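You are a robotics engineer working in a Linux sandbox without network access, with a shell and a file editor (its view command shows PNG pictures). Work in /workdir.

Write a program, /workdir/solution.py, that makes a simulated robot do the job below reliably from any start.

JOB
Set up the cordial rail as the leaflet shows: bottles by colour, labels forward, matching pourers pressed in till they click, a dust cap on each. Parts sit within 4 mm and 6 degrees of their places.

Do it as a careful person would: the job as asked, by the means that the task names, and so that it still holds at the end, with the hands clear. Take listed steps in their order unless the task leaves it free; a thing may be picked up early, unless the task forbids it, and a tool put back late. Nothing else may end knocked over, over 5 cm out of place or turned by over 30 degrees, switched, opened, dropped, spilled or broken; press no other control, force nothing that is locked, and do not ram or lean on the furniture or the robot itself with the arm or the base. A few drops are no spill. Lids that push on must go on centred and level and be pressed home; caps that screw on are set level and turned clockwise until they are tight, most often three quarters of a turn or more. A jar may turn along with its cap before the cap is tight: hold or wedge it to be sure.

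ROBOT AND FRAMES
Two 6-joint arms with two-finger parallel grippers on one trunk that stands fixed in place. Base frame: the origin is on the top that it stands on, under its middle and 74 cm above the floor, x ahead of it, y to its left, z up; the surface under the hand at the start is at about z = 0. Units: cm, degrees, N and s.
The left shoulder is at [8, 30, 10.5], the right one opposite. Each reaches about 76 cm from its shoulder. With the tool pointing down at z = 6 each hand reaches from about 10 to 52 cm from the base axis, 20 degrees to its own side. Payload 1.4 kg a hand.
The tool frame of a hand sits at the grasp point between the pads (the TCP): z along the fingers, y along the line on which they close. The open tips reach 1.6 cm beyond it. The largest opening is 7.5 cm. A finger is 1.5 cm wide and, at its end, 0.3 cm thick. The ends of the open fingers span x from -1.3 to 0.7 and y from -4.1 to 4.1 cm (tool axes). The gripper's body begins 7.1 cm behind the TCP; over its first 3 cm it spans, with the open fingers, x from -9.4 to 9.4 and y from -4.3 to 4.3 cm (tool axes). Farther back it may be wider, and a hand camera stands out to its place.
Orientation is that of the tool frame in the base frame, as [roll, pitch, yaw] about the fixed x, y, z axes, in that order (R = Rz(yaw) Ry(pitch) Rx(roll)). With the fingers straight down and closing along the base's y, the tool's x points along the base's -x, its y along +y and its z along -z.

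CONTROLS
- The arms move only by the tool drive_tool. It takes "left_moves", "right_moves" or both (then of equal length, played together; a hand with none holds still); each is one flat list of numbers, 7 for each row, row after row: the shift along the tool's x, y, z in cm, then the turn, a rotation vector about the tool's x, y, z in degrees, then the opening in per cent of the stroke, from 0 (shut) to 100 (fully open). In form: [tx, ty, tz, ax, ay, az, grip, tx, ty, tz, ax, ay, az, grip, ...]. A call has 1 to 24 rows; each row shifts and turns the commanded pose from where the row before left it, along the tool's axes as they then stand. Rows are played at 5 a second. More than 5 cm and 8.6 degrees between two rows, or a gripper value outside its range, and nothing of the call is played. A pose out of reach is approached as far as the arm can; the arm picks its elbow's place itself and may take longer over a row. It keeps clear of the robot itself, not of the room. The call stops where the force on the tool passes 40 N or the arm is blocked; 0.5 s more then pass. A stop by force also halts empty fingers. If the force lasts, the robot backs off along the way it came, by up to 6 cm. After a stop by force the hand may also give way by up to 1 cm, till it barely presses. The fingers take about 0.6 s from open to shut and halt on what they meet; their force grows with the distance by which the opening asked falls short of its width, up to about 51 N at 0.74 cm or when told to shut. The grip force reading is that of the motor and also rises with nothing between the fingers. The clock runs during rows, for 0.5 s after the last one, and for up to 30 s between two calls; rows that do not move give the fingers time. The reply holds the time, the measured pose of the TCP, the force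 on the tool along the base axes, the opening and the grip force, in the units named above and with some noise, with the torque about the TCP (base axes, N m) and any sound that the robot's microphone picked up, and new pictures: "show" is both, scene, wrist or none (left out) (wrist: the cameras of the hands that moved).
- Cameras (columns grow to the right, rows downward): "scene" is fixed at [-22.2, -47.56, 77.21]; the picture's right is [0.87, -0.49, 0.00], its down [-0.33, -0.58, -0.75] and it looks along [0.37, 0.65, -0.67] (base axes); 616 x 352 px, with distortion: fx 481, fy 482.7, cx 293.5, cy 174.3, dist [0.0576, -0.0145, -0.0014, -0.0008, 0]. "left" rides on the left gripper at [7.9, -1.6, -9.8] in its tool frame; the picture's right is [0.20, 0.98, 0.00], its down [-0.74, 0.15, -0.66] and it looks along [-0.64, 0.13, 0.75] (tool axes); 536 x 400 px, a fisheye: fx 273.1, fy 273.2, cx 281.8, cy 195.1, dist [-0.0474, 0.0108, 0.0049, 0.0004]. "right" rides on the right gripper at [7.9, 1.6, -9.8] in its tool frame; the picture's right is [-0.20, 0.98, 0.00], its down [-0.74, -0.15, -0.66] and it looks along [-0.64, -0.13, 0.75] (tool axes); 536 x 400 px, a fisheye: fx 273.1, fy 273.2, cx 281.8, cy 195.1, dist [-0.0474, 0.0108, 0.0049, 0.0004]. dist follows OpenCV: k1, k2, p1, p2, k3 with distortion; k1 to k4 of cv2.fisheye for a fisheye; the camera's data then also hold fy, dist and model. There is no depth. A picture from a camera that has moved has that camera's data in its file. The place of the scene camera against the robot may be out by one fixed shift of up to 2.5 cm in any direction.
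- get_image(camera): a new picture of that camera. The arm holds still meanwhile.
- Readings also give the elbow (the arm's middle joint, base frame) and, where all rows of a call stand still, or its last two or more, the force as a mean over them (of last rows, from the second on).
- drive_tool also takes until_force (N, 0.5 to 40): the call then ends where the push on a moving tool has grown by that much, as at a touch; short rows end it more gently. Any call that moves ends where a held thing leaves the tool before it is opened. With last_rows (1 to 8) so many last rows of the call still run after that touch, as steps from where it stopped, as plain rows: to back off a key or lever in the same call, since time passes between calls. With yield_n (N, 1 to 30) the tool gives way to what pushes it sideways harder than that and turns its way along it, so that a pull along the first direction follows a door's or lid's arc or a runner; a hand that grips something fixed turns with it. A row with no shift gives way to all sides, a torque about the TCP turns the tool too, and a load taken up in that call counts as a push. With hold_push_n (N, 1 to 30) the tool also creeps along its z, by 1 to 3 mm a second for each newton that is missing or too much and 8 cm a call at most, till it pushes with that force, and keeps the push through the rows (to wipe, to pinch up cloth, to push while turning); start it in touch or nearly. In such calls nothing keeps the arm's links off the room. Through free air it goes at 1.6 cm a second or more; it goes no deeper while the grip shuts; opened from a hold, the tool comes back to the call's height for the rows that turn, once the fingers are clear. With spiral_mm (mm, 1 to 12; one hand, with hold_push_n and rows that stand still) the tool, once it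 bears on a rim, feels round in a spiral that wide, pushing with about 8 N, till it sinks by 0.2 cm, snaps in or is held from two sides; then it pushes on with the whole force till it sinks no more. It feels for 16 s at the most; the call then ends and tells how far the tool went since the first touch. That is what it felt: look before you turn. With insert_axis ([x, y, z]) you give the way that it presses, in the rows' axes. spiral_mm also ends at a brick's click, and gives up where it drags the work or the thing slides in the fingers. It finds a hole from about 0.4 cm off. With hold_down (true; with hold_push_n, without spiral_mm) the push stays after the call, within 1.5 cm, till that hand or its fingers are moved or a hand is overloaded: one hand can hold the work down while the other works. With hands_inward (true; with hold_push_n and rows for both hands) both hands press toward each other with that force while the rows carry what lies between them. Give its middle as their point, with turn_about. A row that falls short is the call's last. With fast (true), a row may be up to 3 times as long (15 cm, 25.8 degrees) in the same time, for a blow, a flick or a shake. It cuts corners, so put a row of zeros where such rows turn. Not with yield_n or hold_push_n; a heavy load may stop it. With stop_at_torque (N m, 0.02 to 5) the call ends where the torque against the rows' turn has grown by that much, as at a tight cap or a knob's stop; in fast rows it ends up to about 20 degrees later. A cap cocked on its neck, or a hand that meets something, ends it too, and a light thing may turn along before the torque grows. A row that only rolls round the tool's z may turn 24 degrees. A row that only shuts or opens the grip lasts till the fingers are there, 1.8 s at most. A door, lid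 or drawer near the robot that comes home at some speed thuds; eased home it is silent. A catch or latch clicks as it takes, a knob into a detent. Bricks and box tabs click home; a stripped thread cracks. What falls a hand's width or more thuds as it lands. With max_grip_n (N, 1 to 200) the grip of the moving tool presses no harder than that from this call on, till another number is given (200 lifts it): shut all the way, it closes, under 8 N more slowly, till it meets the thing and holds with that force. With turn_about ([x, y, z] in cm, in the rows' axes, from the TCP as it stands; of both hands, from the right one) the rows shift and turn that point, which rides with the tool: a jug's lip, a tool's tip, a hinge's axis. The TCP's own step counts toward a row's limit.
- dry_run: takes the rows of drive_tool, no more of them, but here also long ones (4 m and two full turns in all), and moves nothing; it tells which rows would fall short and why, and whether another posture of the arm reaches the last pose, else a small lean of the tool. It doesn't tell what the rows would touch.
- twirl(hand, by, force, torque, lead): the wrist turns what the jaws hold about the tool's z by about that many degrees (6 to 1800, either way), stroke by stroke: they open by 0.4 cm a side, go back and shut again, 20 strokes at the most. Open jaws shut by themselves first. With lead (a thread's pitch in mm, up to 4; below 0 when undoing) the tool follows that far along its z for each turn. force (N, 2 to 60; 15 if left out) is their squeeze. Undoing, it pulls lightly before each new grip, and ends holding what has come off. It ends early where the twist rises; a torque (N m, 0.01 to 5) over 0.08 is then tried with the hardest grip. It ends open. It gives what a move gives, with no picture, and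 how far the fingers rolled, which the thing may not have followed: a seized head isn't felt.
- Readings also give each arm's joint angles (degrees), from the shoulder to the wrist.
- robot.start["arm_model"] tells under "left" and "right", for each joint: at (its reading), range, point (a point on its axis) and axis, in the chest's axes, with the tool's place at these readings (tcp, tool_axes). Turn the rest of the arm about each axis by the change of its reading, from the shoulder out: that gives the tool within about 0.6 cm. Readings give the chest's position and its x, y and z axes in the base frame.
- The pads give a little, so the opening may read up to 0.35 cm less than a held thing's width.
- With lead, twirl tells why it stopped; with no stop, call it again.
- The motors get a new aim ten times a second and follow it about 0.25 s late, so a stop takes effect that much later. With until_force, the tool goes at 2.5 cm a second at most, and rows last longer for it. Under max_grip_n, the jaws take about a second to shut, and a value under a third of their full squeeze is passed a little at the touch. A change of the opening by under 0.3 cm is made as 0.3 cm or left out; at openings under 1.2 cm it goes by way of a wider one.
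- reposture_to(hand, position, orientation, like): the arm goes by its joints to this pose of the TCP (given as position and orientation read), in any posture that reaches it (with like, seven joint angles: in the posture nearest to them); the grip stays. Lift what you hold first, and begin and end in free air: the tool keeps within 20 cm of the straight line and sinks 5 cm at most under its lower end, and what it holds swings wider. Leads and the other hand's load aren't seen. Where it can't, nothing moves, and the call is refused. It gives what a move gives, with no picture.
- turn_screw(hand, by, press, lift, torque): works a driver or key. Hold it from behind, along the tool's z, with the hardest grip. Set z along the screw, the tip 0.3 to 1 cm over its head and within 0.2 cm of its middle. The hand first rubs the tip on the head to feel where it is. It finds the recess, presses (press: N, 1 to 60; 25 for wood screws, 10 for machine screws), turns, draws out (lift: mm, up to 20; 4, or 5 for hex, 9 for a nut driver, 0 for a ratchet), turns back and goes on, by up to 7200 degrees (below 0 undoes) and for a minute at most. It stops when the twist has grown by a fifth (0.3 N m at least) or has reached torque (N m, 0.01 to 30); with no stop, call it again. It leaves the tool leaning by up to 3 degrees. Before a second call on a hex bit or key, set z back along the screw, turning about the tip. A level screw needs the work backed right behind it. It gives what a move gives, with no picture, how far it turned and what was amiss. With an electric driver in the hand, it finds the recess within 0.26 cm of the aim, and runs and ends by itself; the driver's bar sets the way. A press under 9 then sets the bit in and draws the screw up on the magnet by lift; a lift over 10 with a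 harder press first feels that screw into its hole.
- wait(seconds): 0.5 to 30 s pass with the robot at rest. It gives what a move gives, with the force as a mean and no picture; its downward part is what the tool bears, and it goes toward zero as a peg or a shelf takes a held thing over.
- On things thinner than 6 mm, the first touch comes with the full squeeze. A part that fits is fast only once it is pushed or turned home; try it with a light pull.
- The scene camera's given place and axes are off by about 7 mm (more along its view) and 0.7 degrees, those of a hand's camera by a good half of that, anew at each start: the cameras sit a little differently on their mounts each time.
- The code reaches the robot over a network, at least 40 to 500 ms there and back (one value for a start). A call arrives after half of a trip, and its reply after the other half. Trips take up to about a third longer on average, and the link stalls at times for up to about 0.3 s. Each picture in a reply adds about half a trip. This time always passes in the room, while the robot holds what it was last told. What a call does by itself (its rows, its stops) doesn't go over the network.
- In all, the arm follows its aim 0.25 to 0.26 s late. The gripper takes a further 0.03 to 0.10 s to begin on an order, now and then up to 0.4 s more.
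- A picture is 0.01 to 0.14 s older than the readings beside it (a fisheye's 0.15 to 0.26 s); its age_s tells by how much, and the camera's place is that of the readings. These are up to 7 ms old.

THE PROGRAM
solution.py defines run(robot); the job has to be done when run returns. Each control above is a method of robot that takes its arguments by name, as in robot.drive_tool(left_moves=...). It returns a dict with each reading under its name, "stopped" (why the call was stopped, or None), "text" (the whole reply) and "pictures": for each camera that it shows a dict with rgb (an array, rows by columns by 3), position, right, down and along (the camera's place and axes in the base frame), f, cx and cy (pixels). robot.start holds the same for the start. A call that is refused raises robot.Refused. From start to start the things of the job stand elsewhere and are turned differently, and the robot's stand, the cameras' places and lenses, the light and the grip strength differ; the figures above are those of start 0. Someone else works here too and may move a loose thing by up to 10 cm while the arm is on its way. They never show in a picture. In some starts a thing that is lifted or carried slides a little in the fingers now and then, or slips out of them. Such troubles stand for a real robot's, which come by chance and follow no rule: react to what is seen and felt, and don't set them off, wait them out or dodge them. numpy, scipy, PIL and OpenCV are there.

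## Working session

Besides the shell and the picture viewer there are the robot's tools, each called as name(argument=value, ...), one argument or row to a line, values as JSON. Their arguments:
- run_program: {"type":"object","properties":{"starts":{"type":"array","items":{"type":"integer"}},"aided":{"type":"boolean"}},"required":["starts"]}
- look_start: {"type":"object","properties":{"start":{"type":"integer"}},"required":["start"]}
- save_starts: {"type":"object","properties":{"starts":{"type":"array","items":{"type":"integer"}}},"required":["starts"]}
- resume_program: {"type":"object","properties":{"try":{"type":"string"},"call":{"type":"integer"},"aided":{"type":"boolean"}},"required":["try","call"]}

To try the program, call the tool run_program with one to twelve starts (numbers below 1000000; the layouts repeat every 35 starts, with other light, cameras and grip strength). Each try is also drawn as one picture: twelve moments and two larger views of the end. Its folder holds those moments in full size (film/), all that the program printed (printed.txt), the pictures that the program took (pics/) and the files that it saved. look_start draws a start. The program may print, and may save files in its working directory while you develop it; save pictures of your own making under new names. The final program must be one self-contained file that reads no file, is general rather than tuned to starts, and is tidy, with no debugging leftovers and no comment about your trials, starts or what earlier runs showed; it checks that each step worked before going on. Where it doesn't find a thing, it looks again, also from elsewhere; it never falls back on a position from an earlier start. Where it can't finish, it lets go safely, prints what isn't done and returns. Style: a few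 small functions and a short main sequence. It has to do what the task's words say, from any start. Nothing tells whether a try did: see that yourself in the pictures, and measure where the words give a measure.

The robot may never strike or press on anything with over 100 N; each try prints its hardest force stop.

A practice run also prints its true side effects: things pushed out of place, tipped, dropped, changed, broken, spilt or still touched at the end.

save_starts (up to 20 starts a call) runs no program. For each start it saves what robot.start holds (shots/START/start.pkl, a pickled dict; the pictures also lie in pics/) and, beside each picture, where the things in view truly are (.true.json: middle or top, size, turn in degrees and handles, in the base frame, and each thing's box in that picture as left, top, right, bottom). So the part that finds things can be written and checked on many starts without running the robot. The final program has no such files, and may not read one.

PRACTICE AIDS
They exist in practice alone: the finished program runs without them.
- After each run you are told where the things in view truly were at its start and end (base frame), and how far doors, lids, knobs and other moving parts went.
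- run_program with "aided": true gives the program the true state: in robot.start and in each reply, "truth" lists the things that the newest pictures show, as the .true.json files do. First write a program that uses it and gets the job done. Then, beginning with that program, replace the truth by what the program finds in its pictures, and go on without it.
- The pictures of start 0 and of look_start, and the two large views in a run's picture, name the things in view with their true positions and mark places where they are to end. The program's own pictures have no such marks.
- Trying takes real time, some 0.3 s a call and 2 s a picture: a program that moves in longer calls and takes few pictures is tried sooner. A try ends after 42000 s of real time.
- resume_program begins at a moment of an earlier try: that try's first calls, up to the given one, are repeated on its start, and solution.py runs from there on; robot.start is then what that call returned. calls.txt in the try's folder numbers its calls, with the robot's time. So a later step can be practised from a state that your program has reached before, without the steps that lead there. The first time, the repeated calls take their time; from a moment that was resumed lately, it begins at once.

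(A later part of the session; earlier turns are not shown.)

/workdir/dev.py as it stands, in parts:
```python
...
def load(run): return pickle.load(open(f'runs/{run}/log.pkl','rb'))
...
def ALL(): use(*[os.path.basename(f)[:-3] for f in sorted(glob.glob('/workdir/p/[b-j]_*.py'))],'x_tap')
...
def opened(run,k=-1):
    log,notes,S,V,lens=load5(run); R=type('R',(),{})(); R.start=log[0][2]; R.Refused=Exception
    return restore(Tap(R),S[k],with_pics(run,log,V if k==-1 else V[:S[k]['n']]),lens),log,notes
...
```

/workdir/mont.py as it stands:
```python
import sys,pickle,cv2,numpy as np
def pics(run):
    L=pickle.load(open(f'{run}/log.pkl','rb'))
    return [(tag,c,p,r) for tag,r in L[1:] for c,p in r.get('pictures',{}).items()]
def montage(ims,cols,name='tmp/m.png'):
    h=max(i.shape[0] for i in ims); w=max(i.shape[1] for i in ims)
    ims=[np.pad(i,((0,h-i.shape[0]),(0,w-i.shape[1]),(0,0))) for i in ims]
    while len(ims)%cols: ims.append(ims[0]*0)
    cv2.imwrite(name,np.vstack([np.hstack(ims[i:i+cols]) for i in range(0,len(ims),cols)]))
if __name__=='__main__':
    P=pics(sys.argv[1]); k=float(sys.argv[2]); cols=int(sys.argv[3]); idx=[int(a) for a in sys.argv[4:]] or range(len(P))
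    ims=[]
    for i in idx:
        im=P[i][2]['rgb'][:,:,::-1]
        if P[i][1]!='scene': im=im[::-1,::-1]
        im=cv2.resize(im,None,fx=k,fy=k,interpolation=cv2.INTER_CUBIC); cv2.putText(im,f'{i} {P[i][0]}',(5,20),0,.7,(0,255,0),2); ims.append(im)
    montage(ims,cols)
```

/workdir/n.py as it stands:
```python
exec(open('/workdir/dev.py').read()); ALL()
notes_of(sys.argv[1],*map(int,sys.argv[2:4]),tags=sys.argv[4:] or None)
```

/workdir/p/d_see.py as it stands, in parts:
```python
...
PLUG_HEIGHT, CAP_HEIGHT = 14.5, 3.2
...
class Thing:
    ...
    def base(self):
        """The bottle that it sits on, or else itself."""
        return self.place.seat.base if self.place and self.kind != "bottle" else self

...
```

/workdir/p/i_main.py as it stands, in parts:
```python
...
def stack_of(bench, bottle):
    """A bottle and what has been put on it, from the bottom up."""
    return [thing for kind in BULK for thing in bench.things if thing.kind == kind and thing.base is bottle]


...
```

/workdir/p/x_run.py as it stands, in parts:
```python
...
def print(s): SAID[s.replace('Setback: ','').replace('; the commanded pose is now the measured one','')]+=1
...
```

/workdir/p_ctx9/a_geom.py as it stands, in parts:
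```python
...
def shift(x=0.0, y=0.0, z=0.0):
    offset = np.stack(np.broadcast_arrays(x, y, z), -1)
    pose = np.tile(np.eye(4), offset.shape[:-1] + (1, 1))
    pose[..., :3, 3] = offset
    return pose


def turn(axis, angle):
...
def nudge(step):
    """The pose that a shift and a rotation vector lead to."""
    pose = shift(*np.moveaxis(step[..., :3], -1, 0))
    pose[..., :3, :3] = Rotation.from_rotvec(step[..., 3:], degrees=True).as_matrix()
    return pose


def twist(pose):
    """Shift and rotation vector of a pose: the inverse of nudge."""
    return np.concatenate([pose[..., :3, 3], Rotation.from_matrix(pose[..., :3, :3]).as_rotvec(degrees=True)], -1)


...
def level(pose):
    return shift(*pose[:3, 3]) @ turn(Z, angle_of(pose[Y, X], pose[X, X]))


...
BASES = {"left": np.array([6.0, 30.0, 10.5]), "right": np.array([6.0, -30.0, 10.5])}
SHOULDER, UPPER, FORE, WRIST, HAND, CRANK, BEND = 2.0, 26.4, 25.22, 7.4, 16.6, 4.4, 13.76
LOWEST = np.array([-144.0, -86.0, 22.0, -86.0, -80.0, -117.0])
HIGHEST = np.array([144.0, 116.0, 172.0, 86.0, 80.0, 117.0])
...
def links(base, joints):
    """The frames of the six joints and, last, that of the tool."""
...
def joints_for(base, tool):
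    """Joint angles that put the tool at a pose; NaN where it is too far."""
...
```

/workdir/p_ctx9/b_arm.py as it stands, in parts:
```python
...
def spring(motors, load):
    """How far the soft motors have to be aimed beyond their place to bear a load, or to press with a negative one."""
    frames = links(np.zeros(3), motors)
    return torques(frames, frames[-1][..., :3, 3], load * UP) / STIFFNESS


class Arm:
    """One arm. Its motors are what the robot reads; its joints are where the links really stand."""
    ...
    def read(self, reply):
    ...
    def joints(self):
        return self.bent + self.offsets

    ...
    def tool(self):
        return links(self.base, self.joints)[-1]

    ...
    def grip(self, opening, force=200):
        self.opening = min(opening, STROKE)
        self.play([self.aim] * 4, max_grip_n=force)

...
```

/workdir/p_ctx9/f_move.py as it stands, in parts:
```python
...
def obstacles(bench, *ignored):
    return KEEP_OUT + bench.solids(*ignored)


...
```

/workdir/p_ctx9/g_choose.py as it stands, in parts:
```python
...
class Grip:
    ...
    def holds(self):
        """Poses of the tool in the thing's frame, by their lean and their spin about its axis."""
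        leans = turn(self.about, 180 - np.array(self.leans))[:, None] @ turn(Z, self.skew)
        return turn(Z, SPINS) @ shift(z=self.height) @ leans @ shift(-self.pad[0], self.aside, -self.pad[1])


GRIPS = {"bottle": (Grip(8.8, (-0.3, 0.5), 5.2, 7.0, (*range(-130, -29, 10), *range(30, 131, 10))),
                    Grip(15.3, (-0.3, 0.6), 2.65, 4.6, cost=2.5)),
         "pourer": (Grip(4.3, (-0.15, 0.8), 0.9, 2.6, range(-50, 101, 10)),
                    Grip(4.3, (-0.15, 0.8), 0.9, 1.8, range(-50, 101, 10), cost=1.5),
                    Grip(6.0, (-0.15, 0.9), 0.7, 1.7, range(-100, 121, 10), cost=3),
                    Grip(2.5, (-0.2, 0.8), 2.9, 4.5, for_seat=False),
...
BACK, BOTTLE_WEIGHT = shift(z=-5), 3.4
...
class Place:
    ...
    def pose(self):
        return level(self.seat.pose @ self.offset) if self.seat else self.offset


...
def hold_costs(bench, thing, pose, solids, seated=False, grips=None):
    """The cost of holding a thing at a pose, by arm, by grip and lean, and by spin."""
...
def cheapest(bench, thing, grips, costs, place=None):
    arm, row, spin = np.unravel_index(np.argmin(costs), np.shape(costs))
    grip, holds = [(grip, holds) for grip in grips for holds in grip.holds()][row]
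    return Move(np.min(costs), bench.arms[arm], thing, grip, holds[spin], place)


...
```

```bash
cd /workdir && cat > yawt.py <<'EOF'
# yawt.py RUN name : true yaw changes of a thing over calls
import pickle,sys
log,notes=pickle.load(open(f'runs/{sys.argv[1]}/log.pkl','rb'))[:2]; last=None; out=[]
for i,(_,_,r) in enumerate(log):
    for t in r.get('truth',[]):
        if t['name'].startswith(sys.argv[2]) and 'centre' in t and t['centre'][2]<9.2 and (last is None or abs(t['yaw']-last)>1.5): out.append(f"{i}:{t['yaw']:.0f}"); last=t['yaw']
print(' '.join(out))
EOF
python3 yawt.py 037_start315 lemon; OMP_NUM_THREADS=1 python3 n.py 037_start315 0 99999 > tmp/n.txt; grep -E "setback|move|press|inspect yellow bottle" tmp/n.txt | cut -c1-150 | sed 's/| true.* t[0-9]* y/y/; s/ err.*//' | tail -n +12 | head -90
```

```text
0:-171 383:-160 494:-93 2006:-97 2010:-99
659 setback  stopped in row 6 (right hand): the held thing left the tool; the commanded pose is now the measured one
682 move green bottle 18.21 right h8.8/s0/a0.0/b0 -50 False
732 move green bottle 3.46 right h15.3/s0/a0.0/b0 40 True
809 move red pourer 5.25 left h4.3/s0/a0.0/b0 40 True
894 press red pourer -21 True [ 0.5  -0.01  0.14] [ 0.01  2.08  5.82 13.24 -3.5   0.43] 0.88
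915 move yellow pourer 14.38 right h4.3/s0/a0.0/b0 100 False
957 move green pourer 5.03 right h4.3/s0/a0.0/b0 50 True
1056 press green pourer -24 True [ 0.7  -0.17  0.51] [-0.06  8.55  5.69 12.92 -4.82  0.73] 0.88
1080 move yellow pourer 6.61 right h4.3/s0/a0.0/b0 80 True
1137 inspect yellow bottle v270 0.81 [ 0.28 -0.1   3.15] -93.17 y-93
1148 inspect yellow bottle v272 0.75 [ 0.28 -0.09  3.02] -92.96 y-93
1152 setback  the right arm fell short
1161 setback  the right hand is held up
1182 press yellow pourer -21 True [0.46 0.08 0.54] [-0.02  9.62  5.11 15.24  8.4  -0.78] 0.88
1196 inspect yellow bottle v278 0.70 [ 0.19 -0.13  3.43] -93.47 y-93
1204 move purple pourer 7.51 right h4.3/s0/a0.0/b0 90 True
1299 press purple pourer -21 True [0.54 0.31 0.62] [-0.1   6.57  5.18  8.3  -0.65  0.33] 0.88
1323 move cap 8.86 left h3.7/s0/a0.0/b0 40 True
1346 setback  stopped in row 10 (left hand): the held thing left the tool; the commanded pose is now the measured one
1372 move cap 9.70 left h3.7/s0/a0.0/b0 40 True
1456 setback  a pose is out of reach
1478 press cap -27 False [ 0.09 -0.43  0.45] [ 0.35  2.61  7.39 17.28  0.47  0.42] 1.68
1497 move cap 4.34 right h3.7/s0/a0.0/b0 50 True
1611 press cap -27 False [0.66 0.08 0.25] [-0.11  9.49  6.07 13.45 12.47 -0.64] 1.73
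1633 move cap 1.96 right h3.7/s0/a0.0/b0 40 False
1685 move cap 3.58 right h3.7/s0/a0.0/b0 40 True
1788 press cap -27 False [0.8  0.15 0.23] [-0.17  7.85  6.72 13.91  2.63  0.35] 1.65
1818 move cap 26.98 right h1.3/s0/a0.0/b0 -120 False
1867 move cap 10.79 right h4.2/s0/a0.0/b0 90 True
1931 inspect yellow bottle v432 0.72 [ 0.18 -0.13  2.95] -92.94 y-93
1941 inspect yellow bottle v434 0.71 [ 0.17 -0.13  2.67] -92.79 y-93
1969 setback  stopped in row 4 (right hand): the arm was blocked; the commanded pose is now the measured one
2002 setback  stopped in row 4 (right hand): the arm was blocked; the commanded pose is now the measured one
2028 setback  the left arm fell short
2057 press cap -27 False [0.71 0.55 0.97] [-0.11 11.1   7.15 21.33 -9.11  1.16] 1.65
2070 inspect yellow bottle v445 0.67 [ 0.06 -0.14  7.53] -97.66 y-98
2080 inspect yellow bottle v447 0.68 [ 0.02 -0.14  7.34] -97.39 y-98
2080 move yellow bottle inf left h8.8/s0/a0.0/b0 -130 True
2080 setback  no hand can get at the yellow bottle
2082 move yellow bottle inf left h8.8/s0/a0.0/b0 -130 True
2082 setback  no hand can get at the yellow bottle
2084 move yellow bottle inf left h8.8/s0/a0.0/b0 -130 True
2084 setback  no hand can get at the yellow bottle
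2086 move yellow bottle inf left h8.8/s0/a0.0/b0 -130 True
2086 setback  no hand can get at the yellow bottle
2088 move yellow bottle inf left h8.8/s0/a0.0/b0 -130 True
2088 setback  no hand can get at the yellow bottle
2090 move yellow bottle inf left h8.8/s0/a0.0/b0 -130 True
2090 setback  no hand can get at the yellow bottle
2092 move yellow bottle inf left h8.8/s0/a0.0/b0 -130 True
2092 setback  no hand can get at the yellow bottle
2094 move yellow bottle inf left h8.8/s0/a0.0/b0 -130 True
2094 setback  no hand can get at the yellow bottle
2096 move yellow bottle inf left h8.8/s0/a0.0/b0 -130 True
2096 setback  no hand can get at the yellow bottle
2098 move yellow bottle inf left h8.8/s0/a0.0/b0 -130 True
2098 setback  no hand can get at the yellow bottle
2117 inspect yellow bottle v451 0.68 [ 0.08 -0.1   8.11] -98.04 y-98
2127 inspect yellow bottle v453 0.69 [ 0.1  -0.09  8.  ] -98.12 y-98
```

```bash
cd /workdir && awk '$1>=1925 && $1<=2062' tmp/n.txt | grep -v " lag " | cut -c1-190; cat lead.py; python3 lead.py 037_start315 1955 2012 | cut -c1-200 | head -62
```

```text
1931 inspect yellow bottle v432 0.72 [ 0.18 -0.13  2.95] -92.94 | true [20.9, 29.0, 8.8] t0 y-93 err [-0.08 -0.27 -0.09] tilt 1.0
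1931 inspect yellow pourer v432 0.83 [0.06 0.   0.  ] -84.63 | true [20.9, 29.0, 18.8] t0 y-159 err [ 0.08 -0.3  -0.04] tilt 0.1
1931 inspect cap v432 0.51 [0.12 0.48 0.  ] -86.38 | true [20.8, 28.8, 21.8] t6 y113 err [ 0.15 -0.22 -0.56] tilt 2.9
1941 inspect yellow bottle v434 0.71 [ 0.17 -0.13  2.67] -92.79 | true [20.9, 29.0, 8.8] t0 y-93 err [-0.14 -0.21 -0.13] tilt 1.0
1941 inspect yellow pourer v434 0.86 [0.05 0.01 0.  ] -92.94 | true [20.9, 29.0, 18.8] t0 y-159 err [ 0.02 -0.24 -0.06] tilt 0.1
1941 inspect cap v434 0.55 [0.12 0.5  0.  ] -104.90 | true [20.8, 28.8, 21.8] t6 y113 err [ 0.09 -0.16 -0.56] tilt 4.7
1941 state  31 cap 3815 528 237
1947 refit cap v435 0.81 0.7692308 | true [20.8, 28.8, 21.8] t6 y113 err [0.99 0.52 0.24] tilt 3.8
1951 refit cap v436 0.85 0.77237344 | true [20.8, 28.8, 21.8] t6 y113 err [0.42 0.06 0.38] tilt 6.1
1960 gripped cap 1.62
1969 setback  stopped in row 4 (right hand): the arm was blocked; the commanded pose is now the measured one
1975 state  32 cap 3863 529 238
1979 refit cap v437 0.72 0.7678432 | true [20.8, 28.9, 20.9] t4 y113 err [0.51 0.14 0.42] tilt 6.5
1982 refit cap v438 0.75 0.765625 | true [20.8, 28.9, 20.9] t4 y113 err [0.51 0.15 0.23] tilt 10.1
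1993 gripped cap 1.64
2002 setback  stopped in row 4 (right hand): the arm was blocked; the commanded pose is now the measured one
2008 state  33 cap 3906 530 238
2014 refit cap v439 0.80 0.7482481 | true [20.9, 29.1, 20.9] t4 y107 err [ 0.43 -0.05 -0.3 ] tilt 7.1
2017 refit cap v440 0.91 0.71122473 | true [20.9, 29.1, 20.9] t4 y107 err [-0.07 -0.16  0.13] tilt 4.6
2019 gripped cap 1.68
2028 setback  the left arm fell short
2035 state  34 cap 3952 531 238
2041 refit cap v441 0.72 0.73192406 | true [20.9, 29.3, 20.8] t0 y107 err [0.67 0.22 0.19] tilt 3.1
2044 refit cap v442 0.77 0.765625 | true [20.9, 29.3, 20.8] t0 y107 err [0.46 0.09 0.46] tilt 1.0
2048 gripped cap 1.66
2057 press cap -27 False [0.71 0.55 0.97] [-0.11 11.1   7.15 21.33 -9.11  1.16] 1.65
2061 refit cap v443 0.84 0.77272725 | true [20.9, 29.2, 20.8] t1 y107 err [ 0.37 -0.01  0.48] tilt 1.4
exec(open('/workdir/dev.py').read()); ALL()
log=load5(sys.argv[1])[0]; lo,hi=map(int,sys.argv[2:4]); C={}
for i,(n,k,r) in enumerate(log[:hi+1]):
    if n=='reposture_to': h=k['hand']; ro,p,y=k['orientation']; C[h]=shift(*k['position'])@turn(Z,y)@turn(Y,p)@turn(X,ro)
    elif n=='drive_tool':
        h='left' if 'left_moves' in k else 'right'
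        if h not in C: continue
        for row in np.reshape(k[h+'_moves'],(-1,7)): C[h]=C[h]@nudge(row[:6])
    else: continue
    if i>=lo:
        ro,p,y=r[h+'_orientation']; R=shift(*r[h+'_position'])@turn(Z,y)@turn(Y,p)@turn(X,ro); m=joints_for(BASES[h],R)
        print(i,h[0],m.round(1),'lead',(joints_for(BASES[h],C[h])-m).round(1),r[h+'_force'],r[h+'_ft_torque'],r[h+'_finger_gap'])
1955 r [80.6 50.9 23.7 54.7 31.2 20.7] lead [-0.4 -2.8  1.2 -0.3 -0.6 -0.3] [-0.6, 0.4, -0.8] [0.03, -0.06, -0.04] 3.65
1956 r [80.7 50.1 25.2 54.2 31.3 20.7] lead [-0.4 -1.9  1.9 -1.8 -0.7 -0.3] [-0.4, 2.3, 1.0] [-0.03, -0.01, -0.05] 3.65
1957 r [80.8 50.4 26.4 53.1 31.4 20.7] lead [-0.5  0.5  1.4 -1.5 -0.8 -0.3] [-0.1, 1.2, 0.5] [-0.04, -0.04, -0.02] 3.65
1958 r [80.6 50.7 22.1 55.3 31.2 20.7] lead [-0.5 -1.3  2.8 -0.9 -0.7 -0.3] [0.5, 2.3, 1.3] [0.02, 0.0, -0.04] 3.65
1959 r [80.6 49.9 29.6 52.7 31.  20.6] lead [-0.4 -1.1 -1.2 -0.2 -0.6 -0.2] [-0.1, -1.3, -1.6] [-0.01, 0.01, -0.02] 3.65
1960 r [80.6 49.4 29.1 52.  30.7 20.6] lead [-0.4 -0.6 -0.7  0.4 -0.3 -0.2] [-0.2, 4.8, 2.8] [-0.03, 0.0, -0.04] 1.62
1961 r [80.8 49.1 30.  51.3 30.9 20.5] lead [-0.   0.2  2.4  1.2 -1.1  0.1] [0.2, 3.7, 6.3] [-0.07, 0.08, 0.01] 1.62
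1962 r [80.8 48.3 32.  50.2 30.7 20.3] lead [-0.   1.9  2.5  4.1 -2.   0.4] [-0.1, 0.4, 5.9] [0.01, 0.01, -0.06] 1.62
1963 r [80.8 47.2 34.3 48.6 30.7 20.1] lead [-0.1  3.8  2.2  7.9 -2.9  0.6] [0.6, 2.3, 12.1] [-0.25, 0.15, 0.05] 1.62
1964 r [80.9 47.2 35.1 48.5 30.7 20.1] lead [-0.1  4.7  3.5  9.8 -3.6  0.6] [1.7, 1.9, 14.1] [-0.18, 0.12, 0.02] 1.62
1965 r [80.8 46.9 36.  48.  30.8 20.1] lead [-0.1  6.   4.8 12.1 -4.7  0.8] [0.9, -1.9, 12.7] [-0.07, 0.03, 0.01] 1.62
1966 r [80.8 46.2 38.1 46.9 30.8 20. ] lead [-0.1  7.6  4.9 14.9 -5.5  0.9] [1.0, -0.9, 16.1] [-0.04, 0.02, 0.01] 1.62
1967 r [80.8 45.9 39.7 46.  30.9 20.2] lead [-0.1  9.1  5.4 17.4 -6.4  0.8] [-0.3, -3.3, 19.4] [0.04, 0.06, 0.0] 1.62
1968 r [80.8 46.7 39.2 46.5 31.  20.2] lead [-0.1  9.6  6.8 19.2 -7.4  0.8] [0.6, 0.2, 24.9] [-0.01, 0.09, 0.02] 1.62
1969 r [80.8 45.6 39.5 45.3 30.3 21.2] lead [-0.  12.   7.2 22.5 -7.7 -0. ] [-0.1, -0.9, 2.0] [-0.02, 0.1, 0.03] 1.62
1970 r [80.8 45.5 39.4 45.1 30.5 21.1] lead [-0.  12.1  7.3 22.7 -7.9  0. ] [-0.3, -1.4, -0.3] [0.01, 0.04, 0.01] 1.62
1971 r [80.8 45.5 39.3 45.2 30.5 21.4] lead [ 0.   0.1  0.2  0.1 -0.2 -0.2] [0.1, 0.0, 0.5] [-0.04, 0.07, -0.01] 1.62
1972 r [80.8 45.4 39.4 45.2 30.4 21.3] lead [ 0.   0.1  0.1  0.1 -0.1 -0.1] [0.0, -2.9, -1.9] [-0.01, -0.03, 0.05] 3.63
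1973 r [82.4 30.9 62.7 37.7 31.5 22.5] lead [ 0.4 -1.6  0.9 -0.9  0.9  0.4] [1.3, 4.3, 1.1] [-0.04, 0.04, 0.04] 3.63
1974 r [82.5 31.  62.5 37.8 31.6 22.6] lead [ 0.4 -1.7  1.  -1.   0.8  0.3] [0.6, 3.9, 2.2] [-0.05, 0.02, 0.03] 3.63
1975 l [ 35.4 -49.7 116.1  -5.3   1.5   0.9] lead [ 0.1 -0.3  0.5 -0.8 -0.6 -0.4] [0.4, -0.4, 1.4] [0.01, 0.06, -0.01] 3.58
1976 r [82.5 31.  62.5 37.8 31.6 22.6] lead [ 0.4 -1.7  1.  -1.   0.8  0.3] [0.7, 4.8, 1.5] [-0.09, 0.02, 0.03] 3.63
1977 r [84.3 37.7 44.3 49.4 34.7 24.1] lead [ 0.5  1.3 -1.6  1.2  1.1  0.5] [-0.2, -4.7, -3.1] [0.04, -0.01, 0.07] 3.63
1978 r [84.3 37.7 44.3 49.4 34.7 24. ] lead [ 0.5  1.4 -1.6  1.2  1.1  0.5] [-0.3, -4.5, -3.7] [0.05, 0.02, 0.04] 3.63
1980 r [84.  39.1 41.1 51.1 34.8 24.1] lead [-0.1  1.3 -0.9  0.6  1.2  0.5] [-0.1, -5.9, -3.3] [0.01, 0.02, 0.04] 3.63
1981 r [81.5 47.1 31.9 51.  32.6 22.2] lead [-0.4  1.6 -1.8  1.3 -0.6 -0.5] [-0.3, -5.1, -2.6] [0.07, -0.02, -0.03] 3.63
1983 r [81.2 47.9 31.1 51.3 32.5 22.1] lead [-0.3  1.5 -1.6  1.  -0.5 -0.5] [-1.1, -5.0, -3.5] [0.07, -0.01, -0.03] 3.63
1984 r [81.2 49.5 28.3 51.6 32.4 22.1] lead [-0.4  0.5  0.5 -1.4 -0.4 -0.5] [-1.5, -0.9, 0.6] [-0.04, 0.02, -0.04] 3.63
1985 r [81.  49.6 28.5 51.5 32.4 22. ] lead [-0.4 -1.4  2.3 -1.8 -0.4 -0.7] [0.4, 3.0, 2.5] [0.01, 0.0, -0.07] 3.63
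1986 r [80.8 49.7 29.9 50.7 32.5 21.8] lead [-0.4  1.2  1.3 -1.4 -0.5 -0.7] [-0.8, 0.0, 1.5] [-0.05, 0.0, -0.02] 3.63
1987 r [80.7 49.8 28.5 51.3 32.3 21.5] lead [-0.3  1.3 -0.8  0.7 -0.5 -0.4] [-1.3, -4.7, -1.9] [0.06, -0.03, -0.02] 3.63
1988 r [80.8 50.4 30.  51.9 32.5 21.5] lead [-0.4  0.8 -0.   0.1 -0.6 -0.4] [-0.4, -4.6, -2.7] [0.07, -0.04, -0.01] 3.63
1989 r [80.7 50.  29.8 50.6 32.2 21.4] lead [-0.3 -1.  -2.1 -0.3 -0.4 -0.3] [-0.5, 1.8, -0.8] [-0.05, 0.0, -0.05] 3.63
1990 r [81.  49.8 27.9 51.  32.3 21.3] lead [ 0.2 -0.9 -1.1  1.   0.7 -0.2] [0.1, -0.6, -1.1] [0.05, 0.03, 0.02] 3.63
1991 r [81.1 49.7 30.4 51.1 32.4 21.5] lead [ 0.4 -0.8 -0.5  1.   0.7  0.6] [1.2, 4.3, 1.5] [0.02, -0.01, 0.04] 3.63
1992 r [81.1 49.9 29.8 51.3 32.3 21.9] lead [ 0.5  1.  -2.1  0.9  0.8  0.5] [0.6, -1.9, -0.2] [0.0, -0.01, 0.01] 3.63
1993 r [81.1 49.9 28.4 51.7 32.4 22.2] lead [ 0.4  1.  -0.7  0.5  0.7  0.3] [-0.1, -1.8, -0.3] [0.02, -0.01, 0.03] 1.64
1994 r [81.  48.9 30.5 50.2 32.5 22. ] lead [-0.   0.8  0.6  2.6 -1.   0.2] [-0.8, 0.4, 4.4] [-0.07, -0.01, -0.04] 1.64
1995 r [81.  48.4 31.7 49.5 32.4 21.8] lead [-0.   2.4  0.9  5.6 -2.   0.4] [-0.1, 1.9, 8.8] [-0.24, 0.09, -0.01] 1.64
1996 r [81.  48.4 31.9 49.6 32.5 21.9] lead [-0.1  3.5  2.   8.2 -3.   0.4] [-0.5, -3.1, 3.8] [0.1, -0.07, 0.0] 1.64
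1997 r [81.  48.4 31.9 49.7 32.5 21.8] lead [-0.1  4.6  3.4 10.3 -3.9  0.5] [-0.2, -2.0, 9.8] [-0.03, 0.02, 0.02] 1.64
1998 r [81.1 48.2 32.6 49.4 32.7 21.8] lead [-0.1  5.9  4.4 12.8 -5.   0.6] [1.0, 0.6, 15.4] [-0.12, 0.06, 0.02] 1.64
1999 r [81.1 47.8 33.8 48.9 32.7 21.7] lead [-0.1  7.5  4.5 15.5 -5.9  0.8] [1.4, 1.8, 18.9] [-0.15, 0.04, 0.0] 1.64
2000 r [81.  47.9 33.8 49.  32.8 21.6] lead [-0.1  8.8  5.9 17.5 -6.9  0.9] [-0.1, -2.6, 20.0] [-0.07, -0.01, 0.02] 1.64
2001 r [81.1 48.8 33.3 49.4 33.  21.6] lead [-0.1  9.3  7.3 19.5 -8.   1. ] [-0.5, -1.1, 23.0] [0.04, 0.0, 0.04] 1.64
2002 r [81.  47.3 34.1 48.1 32.2 22.5] lead [-0.1 12.   7.3 22.9 -8.3  0.2] [0.5, -0.2, 0.9] [0.0, 0.13, 0.01] 1.64
2003 r [81.  47.2 34.1 47.7 32.5 22.4] lead [-0.1 12.1  7.3 23.3 -8.6  0.3] [-0.8, -3.0, -0.6] [0.01, 0.08, 0.0] 1.64
2004 r [81.  47.1 34.3 47.6 32.4 22.5] lead [ 0.   0.3 -0.2  0.5 -0.2 -0. ] [0.0, -1.2, -0.3] [-0.01, 0.01, 0.05] 1.64
2005 r [81.  47.  34.3 47.6 32.3 22.6] lead [ 0.   0.3 -0.2  0.5 -0.2 -0.1] [0.4, -1.2, 0.4] [0.03, -0.01, 0.05] 3.64
2006 r [77.6 33.3 57.4 37.3 29.  20.4] lead [-0.7 -1.6  0.9 -0.3 -0.5 -0.7] [1.2, 5.2, 2.0] [-0.06, 0.0, -0.1] 3.63
2007 r [77.6 33.3 57.3 37.3 29.  20.4] lead [-0.7 -1.7  1.  -0.4 -0.5 -0.7] [1.3, 4.9, 1.5] [-0.03, 0.01, -0.06] 3.64
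2008 l [ 35.5 -49.7 116.   -5.1   1.7   0.7] lead [-0.  -0.3  0.6 -0.9 -0.8 -0.3] [0.5, 0.0, 0.8] [0.01, 0.05, -0.01] 3.58
2009 l [ 35.5 -49.7 116.   -5.1   1.7   0.6] lead [-0.  -0.3  0.6 -0.9 -0.8 -0.1] [0.5, -0.7, 1.4] [0.02, 0.06, 0.0] 3.58
2010 r [  2.1 -28.2  98.1  14.9   8.8   7.2] lead [-0.4 -0.2  0.7 -1.2 -0.8 -0.5] [0.7, 0.0, 1.4] [0.02, 0.03, -0.05] 3.64
2011 r [-35.1 -50.4 116.3  -1.6   0.6   1.1] lead [-0.2 -0.2  0.7 -0.9 -0.5 -0.4] [1.5, 1.3, 1.3] [0.05, 0.01, -0.03] 3.64
2012 l [ -8.9 -45.8 103.9  83.6  -6.2  -7.8] lead [-0.7  0.5 -0.8  1.1 -1.  -1. ] [0.0, 2.4, -1.4] [0.0, -0.06, -0.04] 3.58
```

```bash
cd /workdir && cat > blk.py <<'EOF'
exec(open('/workdir/dev.py').read()); ALL()
rows=[]
for f in sorted(glob.glob('runs/0[23]*/log.pkl')):
    if f[5:8]<'026': continue
    try: log=pickle.load(open(f,'rb'))[0]
    except Exception: continue
    C={}; prev={}
    for i,(n,k,r) in enumerate(log):
        if n=='reposture_to': h=k['hand']; ro,p,y=k['orientation']; C[h]=shift(*k['position'])@turn(Z,y)@turn(Y,p)@turn(X,ro)
        elif n=='drive_tool':
            h='left' if 'left_moves' in k else 'right'
            if h not in C: continue
            for row in np.reshape(k[h+'_moves'],(-1,7)): C[h]=C[h]@nudge(row[:6])
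        else: continue
        ro,p,y=r[h+'_orientation']; R=shift(*r[h+'_position'])@turn(Z,y)@turn(Y,p)@turn(X,ro)
        b='blocked' in str(r.get('stopped')); P=prev.get(h,R) if b else R
        tw=twist(inv(P)@C[h])
        if norm(tw[:3])>12 or b: rows.append((f[5:-8],i,b,norm(tw[:3]),norm(tw[3:]),joints_for(BASES[h],C[h])-joints_for(BASES[h],P),str(r.get('stopped'))[:20],'reach' in r['text']))
        prev[h]=R
        if r.get('stopped') or 'out of reach' in r['text']: del C[h]
for r in rows:
    if r[2]: print(*map(fm,r))
print()
for r in sorted([r for r in rows if r[6]=='None' and not r[7]],key=lambda r:-np.abs(r[5]).max())[:8]: print(*map(fm,r))
EOF
OMP_NUM_THREADS=1 python3 blk.py | head -50
```

```text
037_start315 1969 True 20.47 40.22 [-0.09 10.91  7.59 21.29 -8.41  0.94] stopped in row 4 (ri False
037_start315 2002 True 20.54 40.72 [-0.12 10.6   8.11 21.57 -9.11  1.14] stopped in row 4 (ri False

028_start0 1883 False 20.82 40.95 [-0.04 10.7   7.85 21.94 -8.25  0.8 ] None False
037_start315 2057 False 20.22 40.02 [-0.12 11.1   7.15 21.33 -9.11  1.15] None False
037_start208 2135 False 18.74 39.13 [ 0.04 10.57  7.16 20.15  9.18 -0.21] None False
037_start208 2134 False 18.35 36.90 [ 0.07 10.34  6.35 20.07  9.38  1.07] None False
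028_start0 1882 False 18.84 36.57 [-0.07  9.64  6.85 19.81 -7.24  0.95] None False
037_start315 2056 False 18.32 35.89 [-0.08 10.32  5.58 19.64 -7.91  1.06] None False
037_start315 2001 False 18.52 36.47 [-0.12  9.28  7.3  19.5  -8.04  0.99] None False
037_start315 1968 False 18.44 35.95 [-0.09  9.61  6.78 19.19 -7.43  0.81] None False
```

```bash
cd /workdir && OMP_NUM_THREADS=1 python3 n.py 037_start208 0 99999 > tmp/n.txt; grep -E "setback|move|press|state" tmp/n.txt | cut -c1-110 | awk '{k=$2$3$4$5$6$7; if($2=="state"){s=$3;next} if(k!=p && k!=q) print "s"s,$0; q=p; p=k}' | head -64; cat lb.py marg.py
```

```text
s1 80 move purple bottle 12.25 left h15.3/s0/a0.0/b0 70 True
s1 105 setback  the purple bottle cannot be looked at
s2 135 move purple bottle 9.83 left h15.3/s0/a0.0/b0 70 True
s3 190 move purple bottle 9.22 left h15.3/s0/a0.0/b0 80 True
s3 234 setback  a pose is out of reach
s4 269 move purple bottle 11.56 left h15.3/s0/a0.0/b0 80 True
s4 329 setback  the left hand is held up
s5 332 move purple bottle 18.63 left h15.3/s0/a0.0/b0 70 True
s5 349 setback  the purple bottle cannot be looked at
s6 355 move purple bottle 19.53 left h15.3/s0/a0.0/b0 90 True
s7 416 move red bottle 1.97 right h8.8/s0/a0.0/b0 30 True
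s8 497 move green bottle 12.69 left h8.8/s0/a0.0/b0 30 False
s9 556 move green bottle 7.15 left h15.3/s0/a0.0/b0 50 True
s9 582 setback  the green bottle cannot be looked at
s10 613 move green bottle 9.00 left h15.3/s0/a0.0/b0 60 True
s10 639 setback  the left arm fell short
s11 671 move green bottle 9.85 left h15.3/s0/a0.0/b0 60 True
s12 729 move green bottle 9.95 left h8.8/s0/a0.0/b0 60 True
s13 814 move green bottle 11.66 left h8.8/s0/a0.0/b0 70 True
s13 827 setback  the left arm fell short
s14 830 move green bottle 17.23 left h8.8/s0/a0.0/b0 70 True
s15 846 move green bottle 17.78 left h15.3/s0/a0.0/b0 60 True
s15 867 setback  the green bottle cannot be looked at
s16 873 move green bottle 20.61 left h8.8/s0/a0.0/b0 70 True
s16 887 setback  the left arm fell short
s17 890 move green bottle 22.52 left h15.3/s0/a0.0/b0 90 True
s18 948 move yellow bottle 13.17 right h8.8/s0/a0.0/b0 30 False
s19 1007 move yellow bottle 6.03 left h15.3/s0/a0.0/b0 40 True
s20 1084 move purple pourer inf left h4.3/s0/a0.0/b0 -50 True
s20 1084 setback  no hand can get at the purple pourer
s28 1150 move green pourer 1.12 right h4.3/s0/a0.0/b0 20 False
s29 1197 move green pourer 12.19 left h4.3/s0/a0.0/b0 90 True
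s30 1282 press green pourer -21 True [0.04 0.01 0.34] [  0.08   8.51   4.81  12.61 -10.33  -0.04] 0.87
s31 1303 move purple pourer inf left h4.3/s0/a0.0/b0 -50 True
s31 1303 setback  no hand can get at the purple pourer
s32 1312 move red pourer 5.51 right h4.3/s0/a0.0/b0 30 True
s33 1403 press red pourer -18 True [-0.08 -0.26  0.27] [ 0.01  5.37  4.37  8.53  1.63 -0.01] 0.90
s34 1426 move purple pourer inf left h4.3/s0/a0.0/b0 -50 True
s34 1426 setback  no hand can get at the purple pourer
s35 1435 move yellow pourer 15.52 right h2.5/s0/a0.0/b0 -60 False
s36 1482 move yellow pourer 7.17 left h4.3/s0/a0.0/b0 70 True
s36 1511 setback  stopped in row 11 (left hand): the held thing left the tool; the commanded pose is now the measu
s37 1531 move purple pourer inf left h4.3/s0/a0.0/b0 -50 True
s37 1531 setback  no hand can get at the purple pourer
s39 1550 move yellow pourer 11.99 left h4.3/s0/a0.0/b0 70 True
s39 1609 setback  the left arm fell short
s41 1638 press yellow pourer -15 True [-0.31 -0.31  0.17] [ 0.02  4.95  3.48  9.46 -3.28  0.01] 0.90
s42 1661 move cap 0.41 right h3.7/s0/a0.0/b0 30 False
s42 1677 setback  stopped in row 7 (right hand): the held thing left the tool; the commanded pose is now the measu
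s43 1700 move cap 0.68 right h3.7/s0/a0.0/b0 20 False
s44 1746 move cap 1.11 right h3.7/s0/a0.0/b0 10 False
s45 1799 move cap 0.74 right h3.7/s0/a0.0/b0 20 False
s46 1847 move cap 5.44 left h3.7/s0/a0.0/b0 50 True
s47 1963 press cap -27 False [0.27 0.54 0.2 ] [  0.04   8.92   6.44  14.31 -14.25  -0.22] 1.71
s48 1991 move cap 27.02 right h3.7/s0/a0.0/b0 90 False
s48 2010 setback  stopped in row 11 (right hand): the held thing left the tool; the commanded pose is now the meas
s49 2033 move cap 17.74 left h3.7/s0/a0.0/b0 60 True
s50 2135 press cap -27 False [-0.38  0.19  0.22] [ 0.04 10.59  7.15 20.13  9.18 -0.24] 1.79
s51 2155 move cap 4.00 left h3.7/s0/a0.0/b0 40 True
s52 2239 setback  the cap is not where it was
s53 2267 press cap -27 False [ 0.24 -0.41 -0.01] [ 0.05  7.47  6.49 14.68  5.97 -0.11] 1.74
exec(open('/workdir/dev.py').read()); ALL()
LAY=pickle.load(open('/workdir/lay.pkl','rb')); _L=load5('017_start2')
def bench_of(s):
    R=type('R',(),{})(); R.start=_L[0][0][2]; R.Refused=Exception; B=restore(Tap(R),_L[2][0],[],_L[4])
    B.fixtures={d['kind']:mkthing(d) for d in LAY[s][0]}; B.things=[mkthing(d) for d in LAY[s][1]]
    for a in B.arms: a.set_errors(np.zeros(15)); a.motors=mirrored(a,PARKED); a.mishaps=[]
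    return B
def desc(m): return f'{m.cost:.0f}{m.arm.name[0]} h{m.grip.height} s{m.grip.skew:.0f} a{m.grip.aside:.1f} b{m.grip.brush} l{round(180 - angle_of(-m.hold[Z, X], m.hold[Z, Z]) % 360)}'
exec(open('/workdir/lb.py').read())
for s in map(int,sys.argv[1:]):
    if s not in LAY: continue
    B=bench_of(s)
    for t in B.things:
        S=obstacles(B,*B.things); m=plan_take(B,t,S)
        if m.cost>5:
            C=[plan_take(B,replace(t,pose=shift(*d)@t.pose),S).cost for d in ring(.5,0,np.arange(0,360,90))]
            print(s,t.name,t.middle.round(1),'up' if t.upright else t.pose[:2,2],desc(m),np.round(C),flush=True)
```

```bash
cd /workdir && cat > t115.py <<'EOF'
exec(open('/workdir/dev.py').read()); ALL()
B,log,notes=opened('037_start208',42)
print([a.offsets for a in B.arms])
def lee(W):
    def leeway(self, joints):
        wrist = UPPER * np.sin(np.radians(joints[..., 1])) + FORE * np.sin(np.radians(joints[..., 1:3].sum(-1) - BEND))
        wrist = SHOULDER + wrist + WRIST * np.sin(np.radians(joints[..., 1:4].sum(-1)))
        ranges = np.minimum(joints - self.offsets - LOWEST, HIGHEST - joints + self.offsets).min(-1)
        return np.nan_to_num(np.minimum(ranges, 3 * (wrist - W)), nan=-99)
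    Arm.leeway=leeway
for col in ('purple','green'):
  bot=[t for t in B.things if t.name==col+' bottle'][0]; st=stack_of(B,bot)
  for kind,z in (('bottle',0),('pourer',PLUG_HEIGHT),('cap',PLUG_HEIGHT+CAP_HEIGHT)):
    t=Thing(kind,level(bot.pose)@shift(z=z)); S=obstacles(B,*(st+[u for u in B.things if u.kind=='pourer'] if kind=='bottle' else st[1:])); s=f'{col} {kind}'
    for W,back in ((4,5),(2,5),(4,3),(2,3),(1,2)):
        lee(W); BACK=shift(z=-back); c=hold_costs(B,t,t.pose,S,seated=True); c0=c[0].min(); c[0]=np.inf; m=cheapest(B,t,GRIPS[kind],c)
        s+=f'\n   W{W} b{back}: left {c0:.0f} right {m.cost:.1f} n{np.isfinite(c).sum()} h{m.grip.height} {joints_for(m.arm.base,t.pose@m.hold).round()}'
    print(s)
EOF
OMP_NUM_THREADS=1 python3 t115.py
```

```text
[array([-0.12, -0.22, -0.04,  1.16, -0.14, -1.57]), array([-0.02, -0.13, -0.11, -0.77, -0.38, -1.68])]
purple bottle
   W4 b5: left inf right 500.3 n1 h15.3 [-37. -50. 126.  74.   0.   1.]
   W2 b5: left inf right 500.3 n1 h15.3 [-37. -50. 126.  74.   0.   1.]
   W4 b3: left inf right 4.5 n5 h15.3 [-37. -50. 126.  74.   0.   1.]
   W2 b3: left inf right 4.5 n8 h15.3 [-37. -50. 126.  74.   0.   1.]
   W1 b2: left inf right 3.8 n10 h15.3 [-37. -61. 131.  69.   1.   1.]
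purple pourer
   W4 b5: left inf right inf n0 h4.3 [-96.  nan  nan  nan -49.  79.]
   W2 b5: left inf right inf n0 h4.3 [-96.  nan  nan  nan -49.  79.]
   W4 b3: left inf right inf n0 h4.3 [-96.  nan  nan  nan -49.  79.]
   W2 b3: left inf right 8.3 n3 h4.3 [-37. -56. 121.  74.   1.   1.]
   W1 b2: left inf right 4.8 n8 h4.3 [-37. -56. 121.  74.   1.   1.]
purple cap
   W4 b5: left inf right inf n0 h3.7 [-91.  nan  nan  nan -50. -86.]
   W2 b5: left inf right inf n0 h3.7 [-91.  nan  nan  nan -50. -86.]
   W4 b3: left inf right inf n0 h3.7 [-91.  nan  nan  nan -50. -86.]
   W2 b3: left inf right inf n0 h3.7 [-91.  nan  nan  nan -50. -86.]
   W1 b2: left inf right inf n0 h3.7 [-91.  nan  nan  nan -50. -86.]
green bottle
   W4 b5: left 12 right inf n0 h8.8 [-91.  nan  nan  nan -50. -91.]
   W2 b5: left 12 right inf n0 h8.8 [-91.  nan  nan  nan -50. -91.]
   W4 b3: left 12 right inf n0 h8.8 [-91.  nan  nan  nan -50. -91.]
   W2 b3: left 12 right inf n0 h8.8 [-91.  nan  nan  nan -50. -91.]
   W1 b2: left 12 right inf n0 h8.8 [-91.  nan  nan  nan -50. -91.]
green pourer
   W4 b5: left 9 right inf n0 h4.3 [-97.  nan  nan  nan -50.  83.]
   W2 b5: left 9 right inf n0 h4.3 [-97.  nan  nan  nan -50.  83.]
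   W4 b3: left 9 right inf n0 h4.3 [-97.  nan  nan  nan -50.  83.]
   W2 b3: left 9 right inf n0 h4.3 [-97.  nan  nan  nan -50.  83.]
   W1 b2: left 9 right inf n0 h4.3 [-97.  nan  nan  nan -50.  83.]
green cap
   W4 b5: left 8 right inf n0 h3.7 [-92.  nan  nan  nan -50. -90.]
   W2 b5: left 8 right inf n0 h3.7 [-92.  nan  nan  nan -50. -90.]
   W4 b3: left 8 right inf n0 h3.7 [-92.  nan  nan  nan -50. -90.]
   W2 b3: left 8 right inf n0 h3.7 [-92.  nan  nan  nan -50. -90.]
   W1 b2: left 8 right inf n0 h3.7 [-92.  nan  nan  nan -50. -90.]
```

```bash
cd /workdir && cat >> t115.py <<'EOF'
bot=[t for t in B.things if t.name=='purple bottle'][0]; a=B.arms[1]; print(bot.pose[:3,3],a.base,[ (j['range']) for j in log[0][2]['arm_model']['right']['joints']] if 'joints' in log[0][2]['arm_model']['right'] else log[0][2]['arm_model']['right'])
t=Thing('cap',level(bot.pose)@shift(z=PLUG_HEIGHT+CAP_HEIGHT))
for g in GRIPS['cap'][:1]+(replace(GRIPS['cap'][0],height=2.6),):
  T=t.pose@g.holds()
  for i,l in enumerate(g.leans):
    if l in(20,30,40,50,60,70,80):
        J=joints_for(a.base,T[i]); k=np.nanargmin(np.abs(J[:,5])+np.abs(J[:,4])); tool=T[i,k]
        JJ=[joints_for(a.base,x) for x in (tool,tool@shift(z=-2),shift(z=5.3)@tool)]
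        print(g.height,l,*[f'{j[:4].round()} w{norm(links(a.base,j)[4][:2,3]-a.base[:2]):.1f}' for j in JJ],spring(JJ[0],-27)[1:4].round())
EOF
OMP_NUM_THREADS=1 python3 t115.py | tail -15 | cut -c1-250
```

```text
[ 15.93 -37.88   0.8 ] [  5.8  -30.02  10.9 ] {'at': [0.7, 4.15, 0.0, 100.06, 76.07, 89.23, 0.77], 'range': [[-148.0, 173.0], [-88.0, 118.0], [0.0, 0.0], [2.0, 175.0], [-88.0, 88.0], [2.0, 178.0], [-118.0, 118.0]], 'point': [[6.0, -30.0, -4.09], [8.0
3.7 20 [-38. -33. 103.  91.] w10.8 [-38. -32.  97.  95.] w10.1 [-38. -26.  85. 101.] w10.8 [2. 5. 6.]
3.7 30 [-37. -42. 108.  85.] w7.7 [-37. -42. 103.  89.] w6.7 [-37. -35.  91.  94.] w7.7 [ 2.  5. 13.]
3.7 40 [-37. -52. 113.  78.] w4.7 [-36. -51. 109.  83.] w3.4 [-37. -43.  97.  86.] w4.7 [ 2.  6. 19.]
3.7 50 [-35. -62. 119.  72.] w2.0 [-25. -61. 115.  77.] w0.5 [-35. -53. 104.  79.] w2.0 [ 2.  6. 24.]
3.7 60 [ 55. -46. 120. 127.] w2.4 [ 86. -39. 122. 148.] w3.3 [ 55. -39. 105. 136.] w2.4 [-0.  3. -9.]
3.7 70 [-38.  17.  90. 143.] w27.9 [-38.  21.  83. 146.] w29.8 [-38.  18.  77. 155.] w27.9 [  2.   1. -33.]
3.7 80 [-38.  22.  92. 146.] w29.5 [-38.  26.  85. 148.] w31.4 [-38.  21.  81. 157.] w29.5 [  2.   0. -35.]
2.6 20 [-38. -35. 106.  89.] w10.8 [-38. -34. 101.  93.] w10.1 [-38. -28.  89.  99.] w10.8 [2. 5. 6.]
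2.6 30 [-37. -44. 111.  83.] w7.7 [-37. -43. 106.  87.] w6.7 [-37. -36.  94.  92.] w7.7 [ 2.  6. 13.]
2.6 40 [-37. -53. 117.  77.] w4.7 [-36. -53. 112.  81.] w3.4 [-37. -45. 101.  85.] w4.7 [ 2.  6. 19.]
2.6 50 [-35. -63. 122.  71.] w2.0 [-25. -63. 118.  76.] w0.5 [-35. -55. 107.  77.] w2.0 [ 2.  6. 24.]
2.6 60 [ 55. -47. 123. 125.] w2.4 [ 86. -40. 125. 146.] w3.3 [ 55. -41. 108. 134.] w2.4 [-0.  3. -9.]
2.6 70 [-38.  17.  92. 141.] w27.9 [-38.  21.  85. 144.] w29.8 [-38.  17.  80. 153.] w27.9 [  2.   1. -33.]
2.6 80 [-38.  23.  94. 143.] w29.5 [-38.  27.  87. 146.] w31.4 [-38.  21.  84. 155.] w29.5 [  2.   0. -35.]
```

```bash
cd /workdir && grep -E "press|move purple pourer" tmp/n208.txt | cut -c1-140; python3 lead.py 036_start208 990 1003 | cut -c1-150;  python3 lead.py 036_start208 1036 1048 | cut -c1-150
```

```text
758 move purple pourer 19.42 right h4.3/s0/a0.0/b0 100 False
806 move purple pourer 10.96 left h4.3/s0/a0.0/b0 100 True
855 move purple pourer 10.89 left h4.3/s0/a0.0/b0 100 True
895 move purple pourer 10.50 left h4.3/s0/a0.0/b0 100 True
999 press red pourer -15 True [0.23 0.1  0.12] [-0.07  1.92  3.98  7.14 -0.11  0.2 ] 0.90
1068 move purple pourer 10.64 left h4.3/s0/a0.0/b0 100 True
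1234 press green pourer -21 True [-0.44 -0.19  0.59] [ 0.06  9.02  5.82 13.95 -9.39 -0.15] 0.87
1258 move purple pourer 17.82 left h4.3/s0/a0.0/b0 100 True
1352 press purple pourer -21 True [-0.29 -0.02  0.77] [ 0.1   9.47  6.33 17.87  0.45 -0.18] 0.87
2621 press cap -27 False [-0.12 -0.23  0.46] [ 0.01  7.76  6.6  12.88 -0.21 -0.11] 1.65
2740 press cap -27 False [-0.07  0.28  0.69] [  0.09  10.47   6.52  18.81 -11.28   0.14] 1.71
992 l [  9.8 -46.4 123.   -4.9   3.3 -24. ] lead [-0.1 -0.2 -1.2 -1.3 -1.2  1.5] [0.7, -0.4, -0.7] [-0.03, 0.08, -0.12] 2.58
993 l [ 34.9 -49.9 116.   -7.6  -0.6   1.8] lead [ 0.7 -0.2 -1.2 -1.   0.2  0.4] [0.5, -0.8, -1.2] [-0.07, 0.0, -0.03] 2.58
994 r [ 58.3 -31.8 112.5  67.7  -2.3  -1.8] lead [-0.4 -0.4  0.6 -0.7 -0.4  0.5] [0.3, 2.2, 1.9] [-0.06, -0.01, 0.01] 0.9
995 r [ 58.5 -31.8 112.6  67.7  -2.2  -1.9] lead [-0.1  0.1  1.5  0.6 -0.   0.1] [0.5, 0.6, 3.0] [0.01, 0.06, 0.05] 0.9
996 r [ 58.4 -31.9 112.8  67.5  -2.1  -2. ] lead [ 0.   0.8  2.1  2.3 -0.   0.1] [0.5, -0.9, 8.4] [-0.08, 0.03, -0.01] 0.9
997 r [ 58.5 -31.8 112.9  67.5  -1.9  -2. ] lead [-0.1  1.2  2.8  3.9 -0.1  0.1] [0.3, -0.1, 11.3] [-0.07, 0.06, 0.01] 0.9
998 r [ 58.5 -31.7 113.2  67.4  -1.8  -2. ] lead [-0.1  1.5  3.4  5.8 -0.2  0.2] [0.4, -0.3, 14.1] [-0.03, 0.02, -0.01] 0.9
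999 r [ 58.5 -31.7 113.4  67.5  -1.8  -2.1] lead [-0.1  1.9  4.   7.1 -0.1  0.2] [1.3, -0.8, 17.6] [-0.19, 0.25, 0.08] 0.9
1000 r [ 58.5 -32.4 113.4  67.   -2.1  -1.8] lead [ 0.   0.2 -0.2 -0.3  0.2 -0.2] [-0.8, -0.4, 0.9] [-0.03, 0.16, 0.01] 0.9
1001 r [ 58.4 -32.4 113.3  67.   -2.3  -1.9] lead [ 0.  -0.   0.  -0.   0.1  0. ] [-0.9, 0.0, 2.0] [0.01, 0.14, 0.03] 0.9
1002 r [ 58.4 -32.4 113.3  67.   -2.2  -1.8] lead [ 0.  -0.   0.  -0.   0.1  0. ] [0.1, 0.1, 0.1] [0.01, 0.01, -0.01] 2.6
1036 r [-74.8 -12.9 130.6  42.3  -1.5  -3.1] lead [ 0.5  0.8  0.7 -0.9  0.6  0.6] [-0.5, 0.4, 1.0] [0.03, 0.03, 0.01] 2.6
1037 r [-74.4 -12.  130.7  41.8  -1.4  -3. ] lead [ 0.6  0.5  0.9 -1.2  0.6  0.6] [-1.5, 0.5, 1.6] [0.04, 0.01, 0.03] 2.6
1038 r [-74.1 -12.3 130.5  41.7  -0.8  -2.8] lead [ 0.2  0.8  1.1 -1.1  0.1  0.5] [-0.5, 0.9, 4.6] [0.08, 0.05, 0.02] 0.87
1039 r [-74.  -13.6 122.5  51.5  -0.7  -2.6] lead [ 0.3 -0.9 -0.9  0.8  0.6  0.3] [-0.3, 0.5, -1.6] [-0.03, -0.02, -0.01] 0.87
1041 r [-11.5   1.   69.7  71.6  17.2 -28. ] lead [ 0.2  0.5 -1.   0.7  0.7 -0.7] [-2.2, 0.1, -2.0] [0.01, -0.02, 0.01] 0.87
1042 r [ 51.7   5.5  63.7  81.7  21.4 -49.1] lead [ 0.4 -1.   0.3  0.7 -0.5 -0.5] [1.2, 2.0, 1.1] [0.02, -0.01, -0.05] 0.87
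1043 r [ 79.   23.2  95.2  69.8  34.4 -46.6] lead [ 0.4  0.8  0.6 -0.8  1.3  0.3] [0.0, -0.5, 0.9] [-0.03, 0.06, -0.01] 0.87
1044 r [ 79.1  23.2  95.5  69.3  34.6 -46.6] lead [ 0.3  0.8  0.4 -0.4  1.1  0.3] [0.5, 0.3, 0.7] [-0.03, 0.03, 0.0] 0.87
1046 r [ 79.1  23.4  96.3  68.2  34.8 -46.4] lead [ 0.3  1.   0.3 -0.4  1.   0.1] [0.0, -0.5, -0.2] [-0.03, 0.08, -0.06] 0.87
1047 r [ 79.1  23.8  96.9  67.3  34.9 -46.5] lead [ 0.3  1.1  0.3 -0.3  0.9  0.2] [0.0, -0.7, 0.8] [-0.01, 0.05, -0.03] 0.87
1048 r [ 79.2  24.3  97.5  66.3  34.8 -46.3] lead [ 0.3  1.2  0.3 -0.3  1.   0.1] [-0.6, 0.8, 0.1] [-0.02, 0.08, 0.01] 0.87
```

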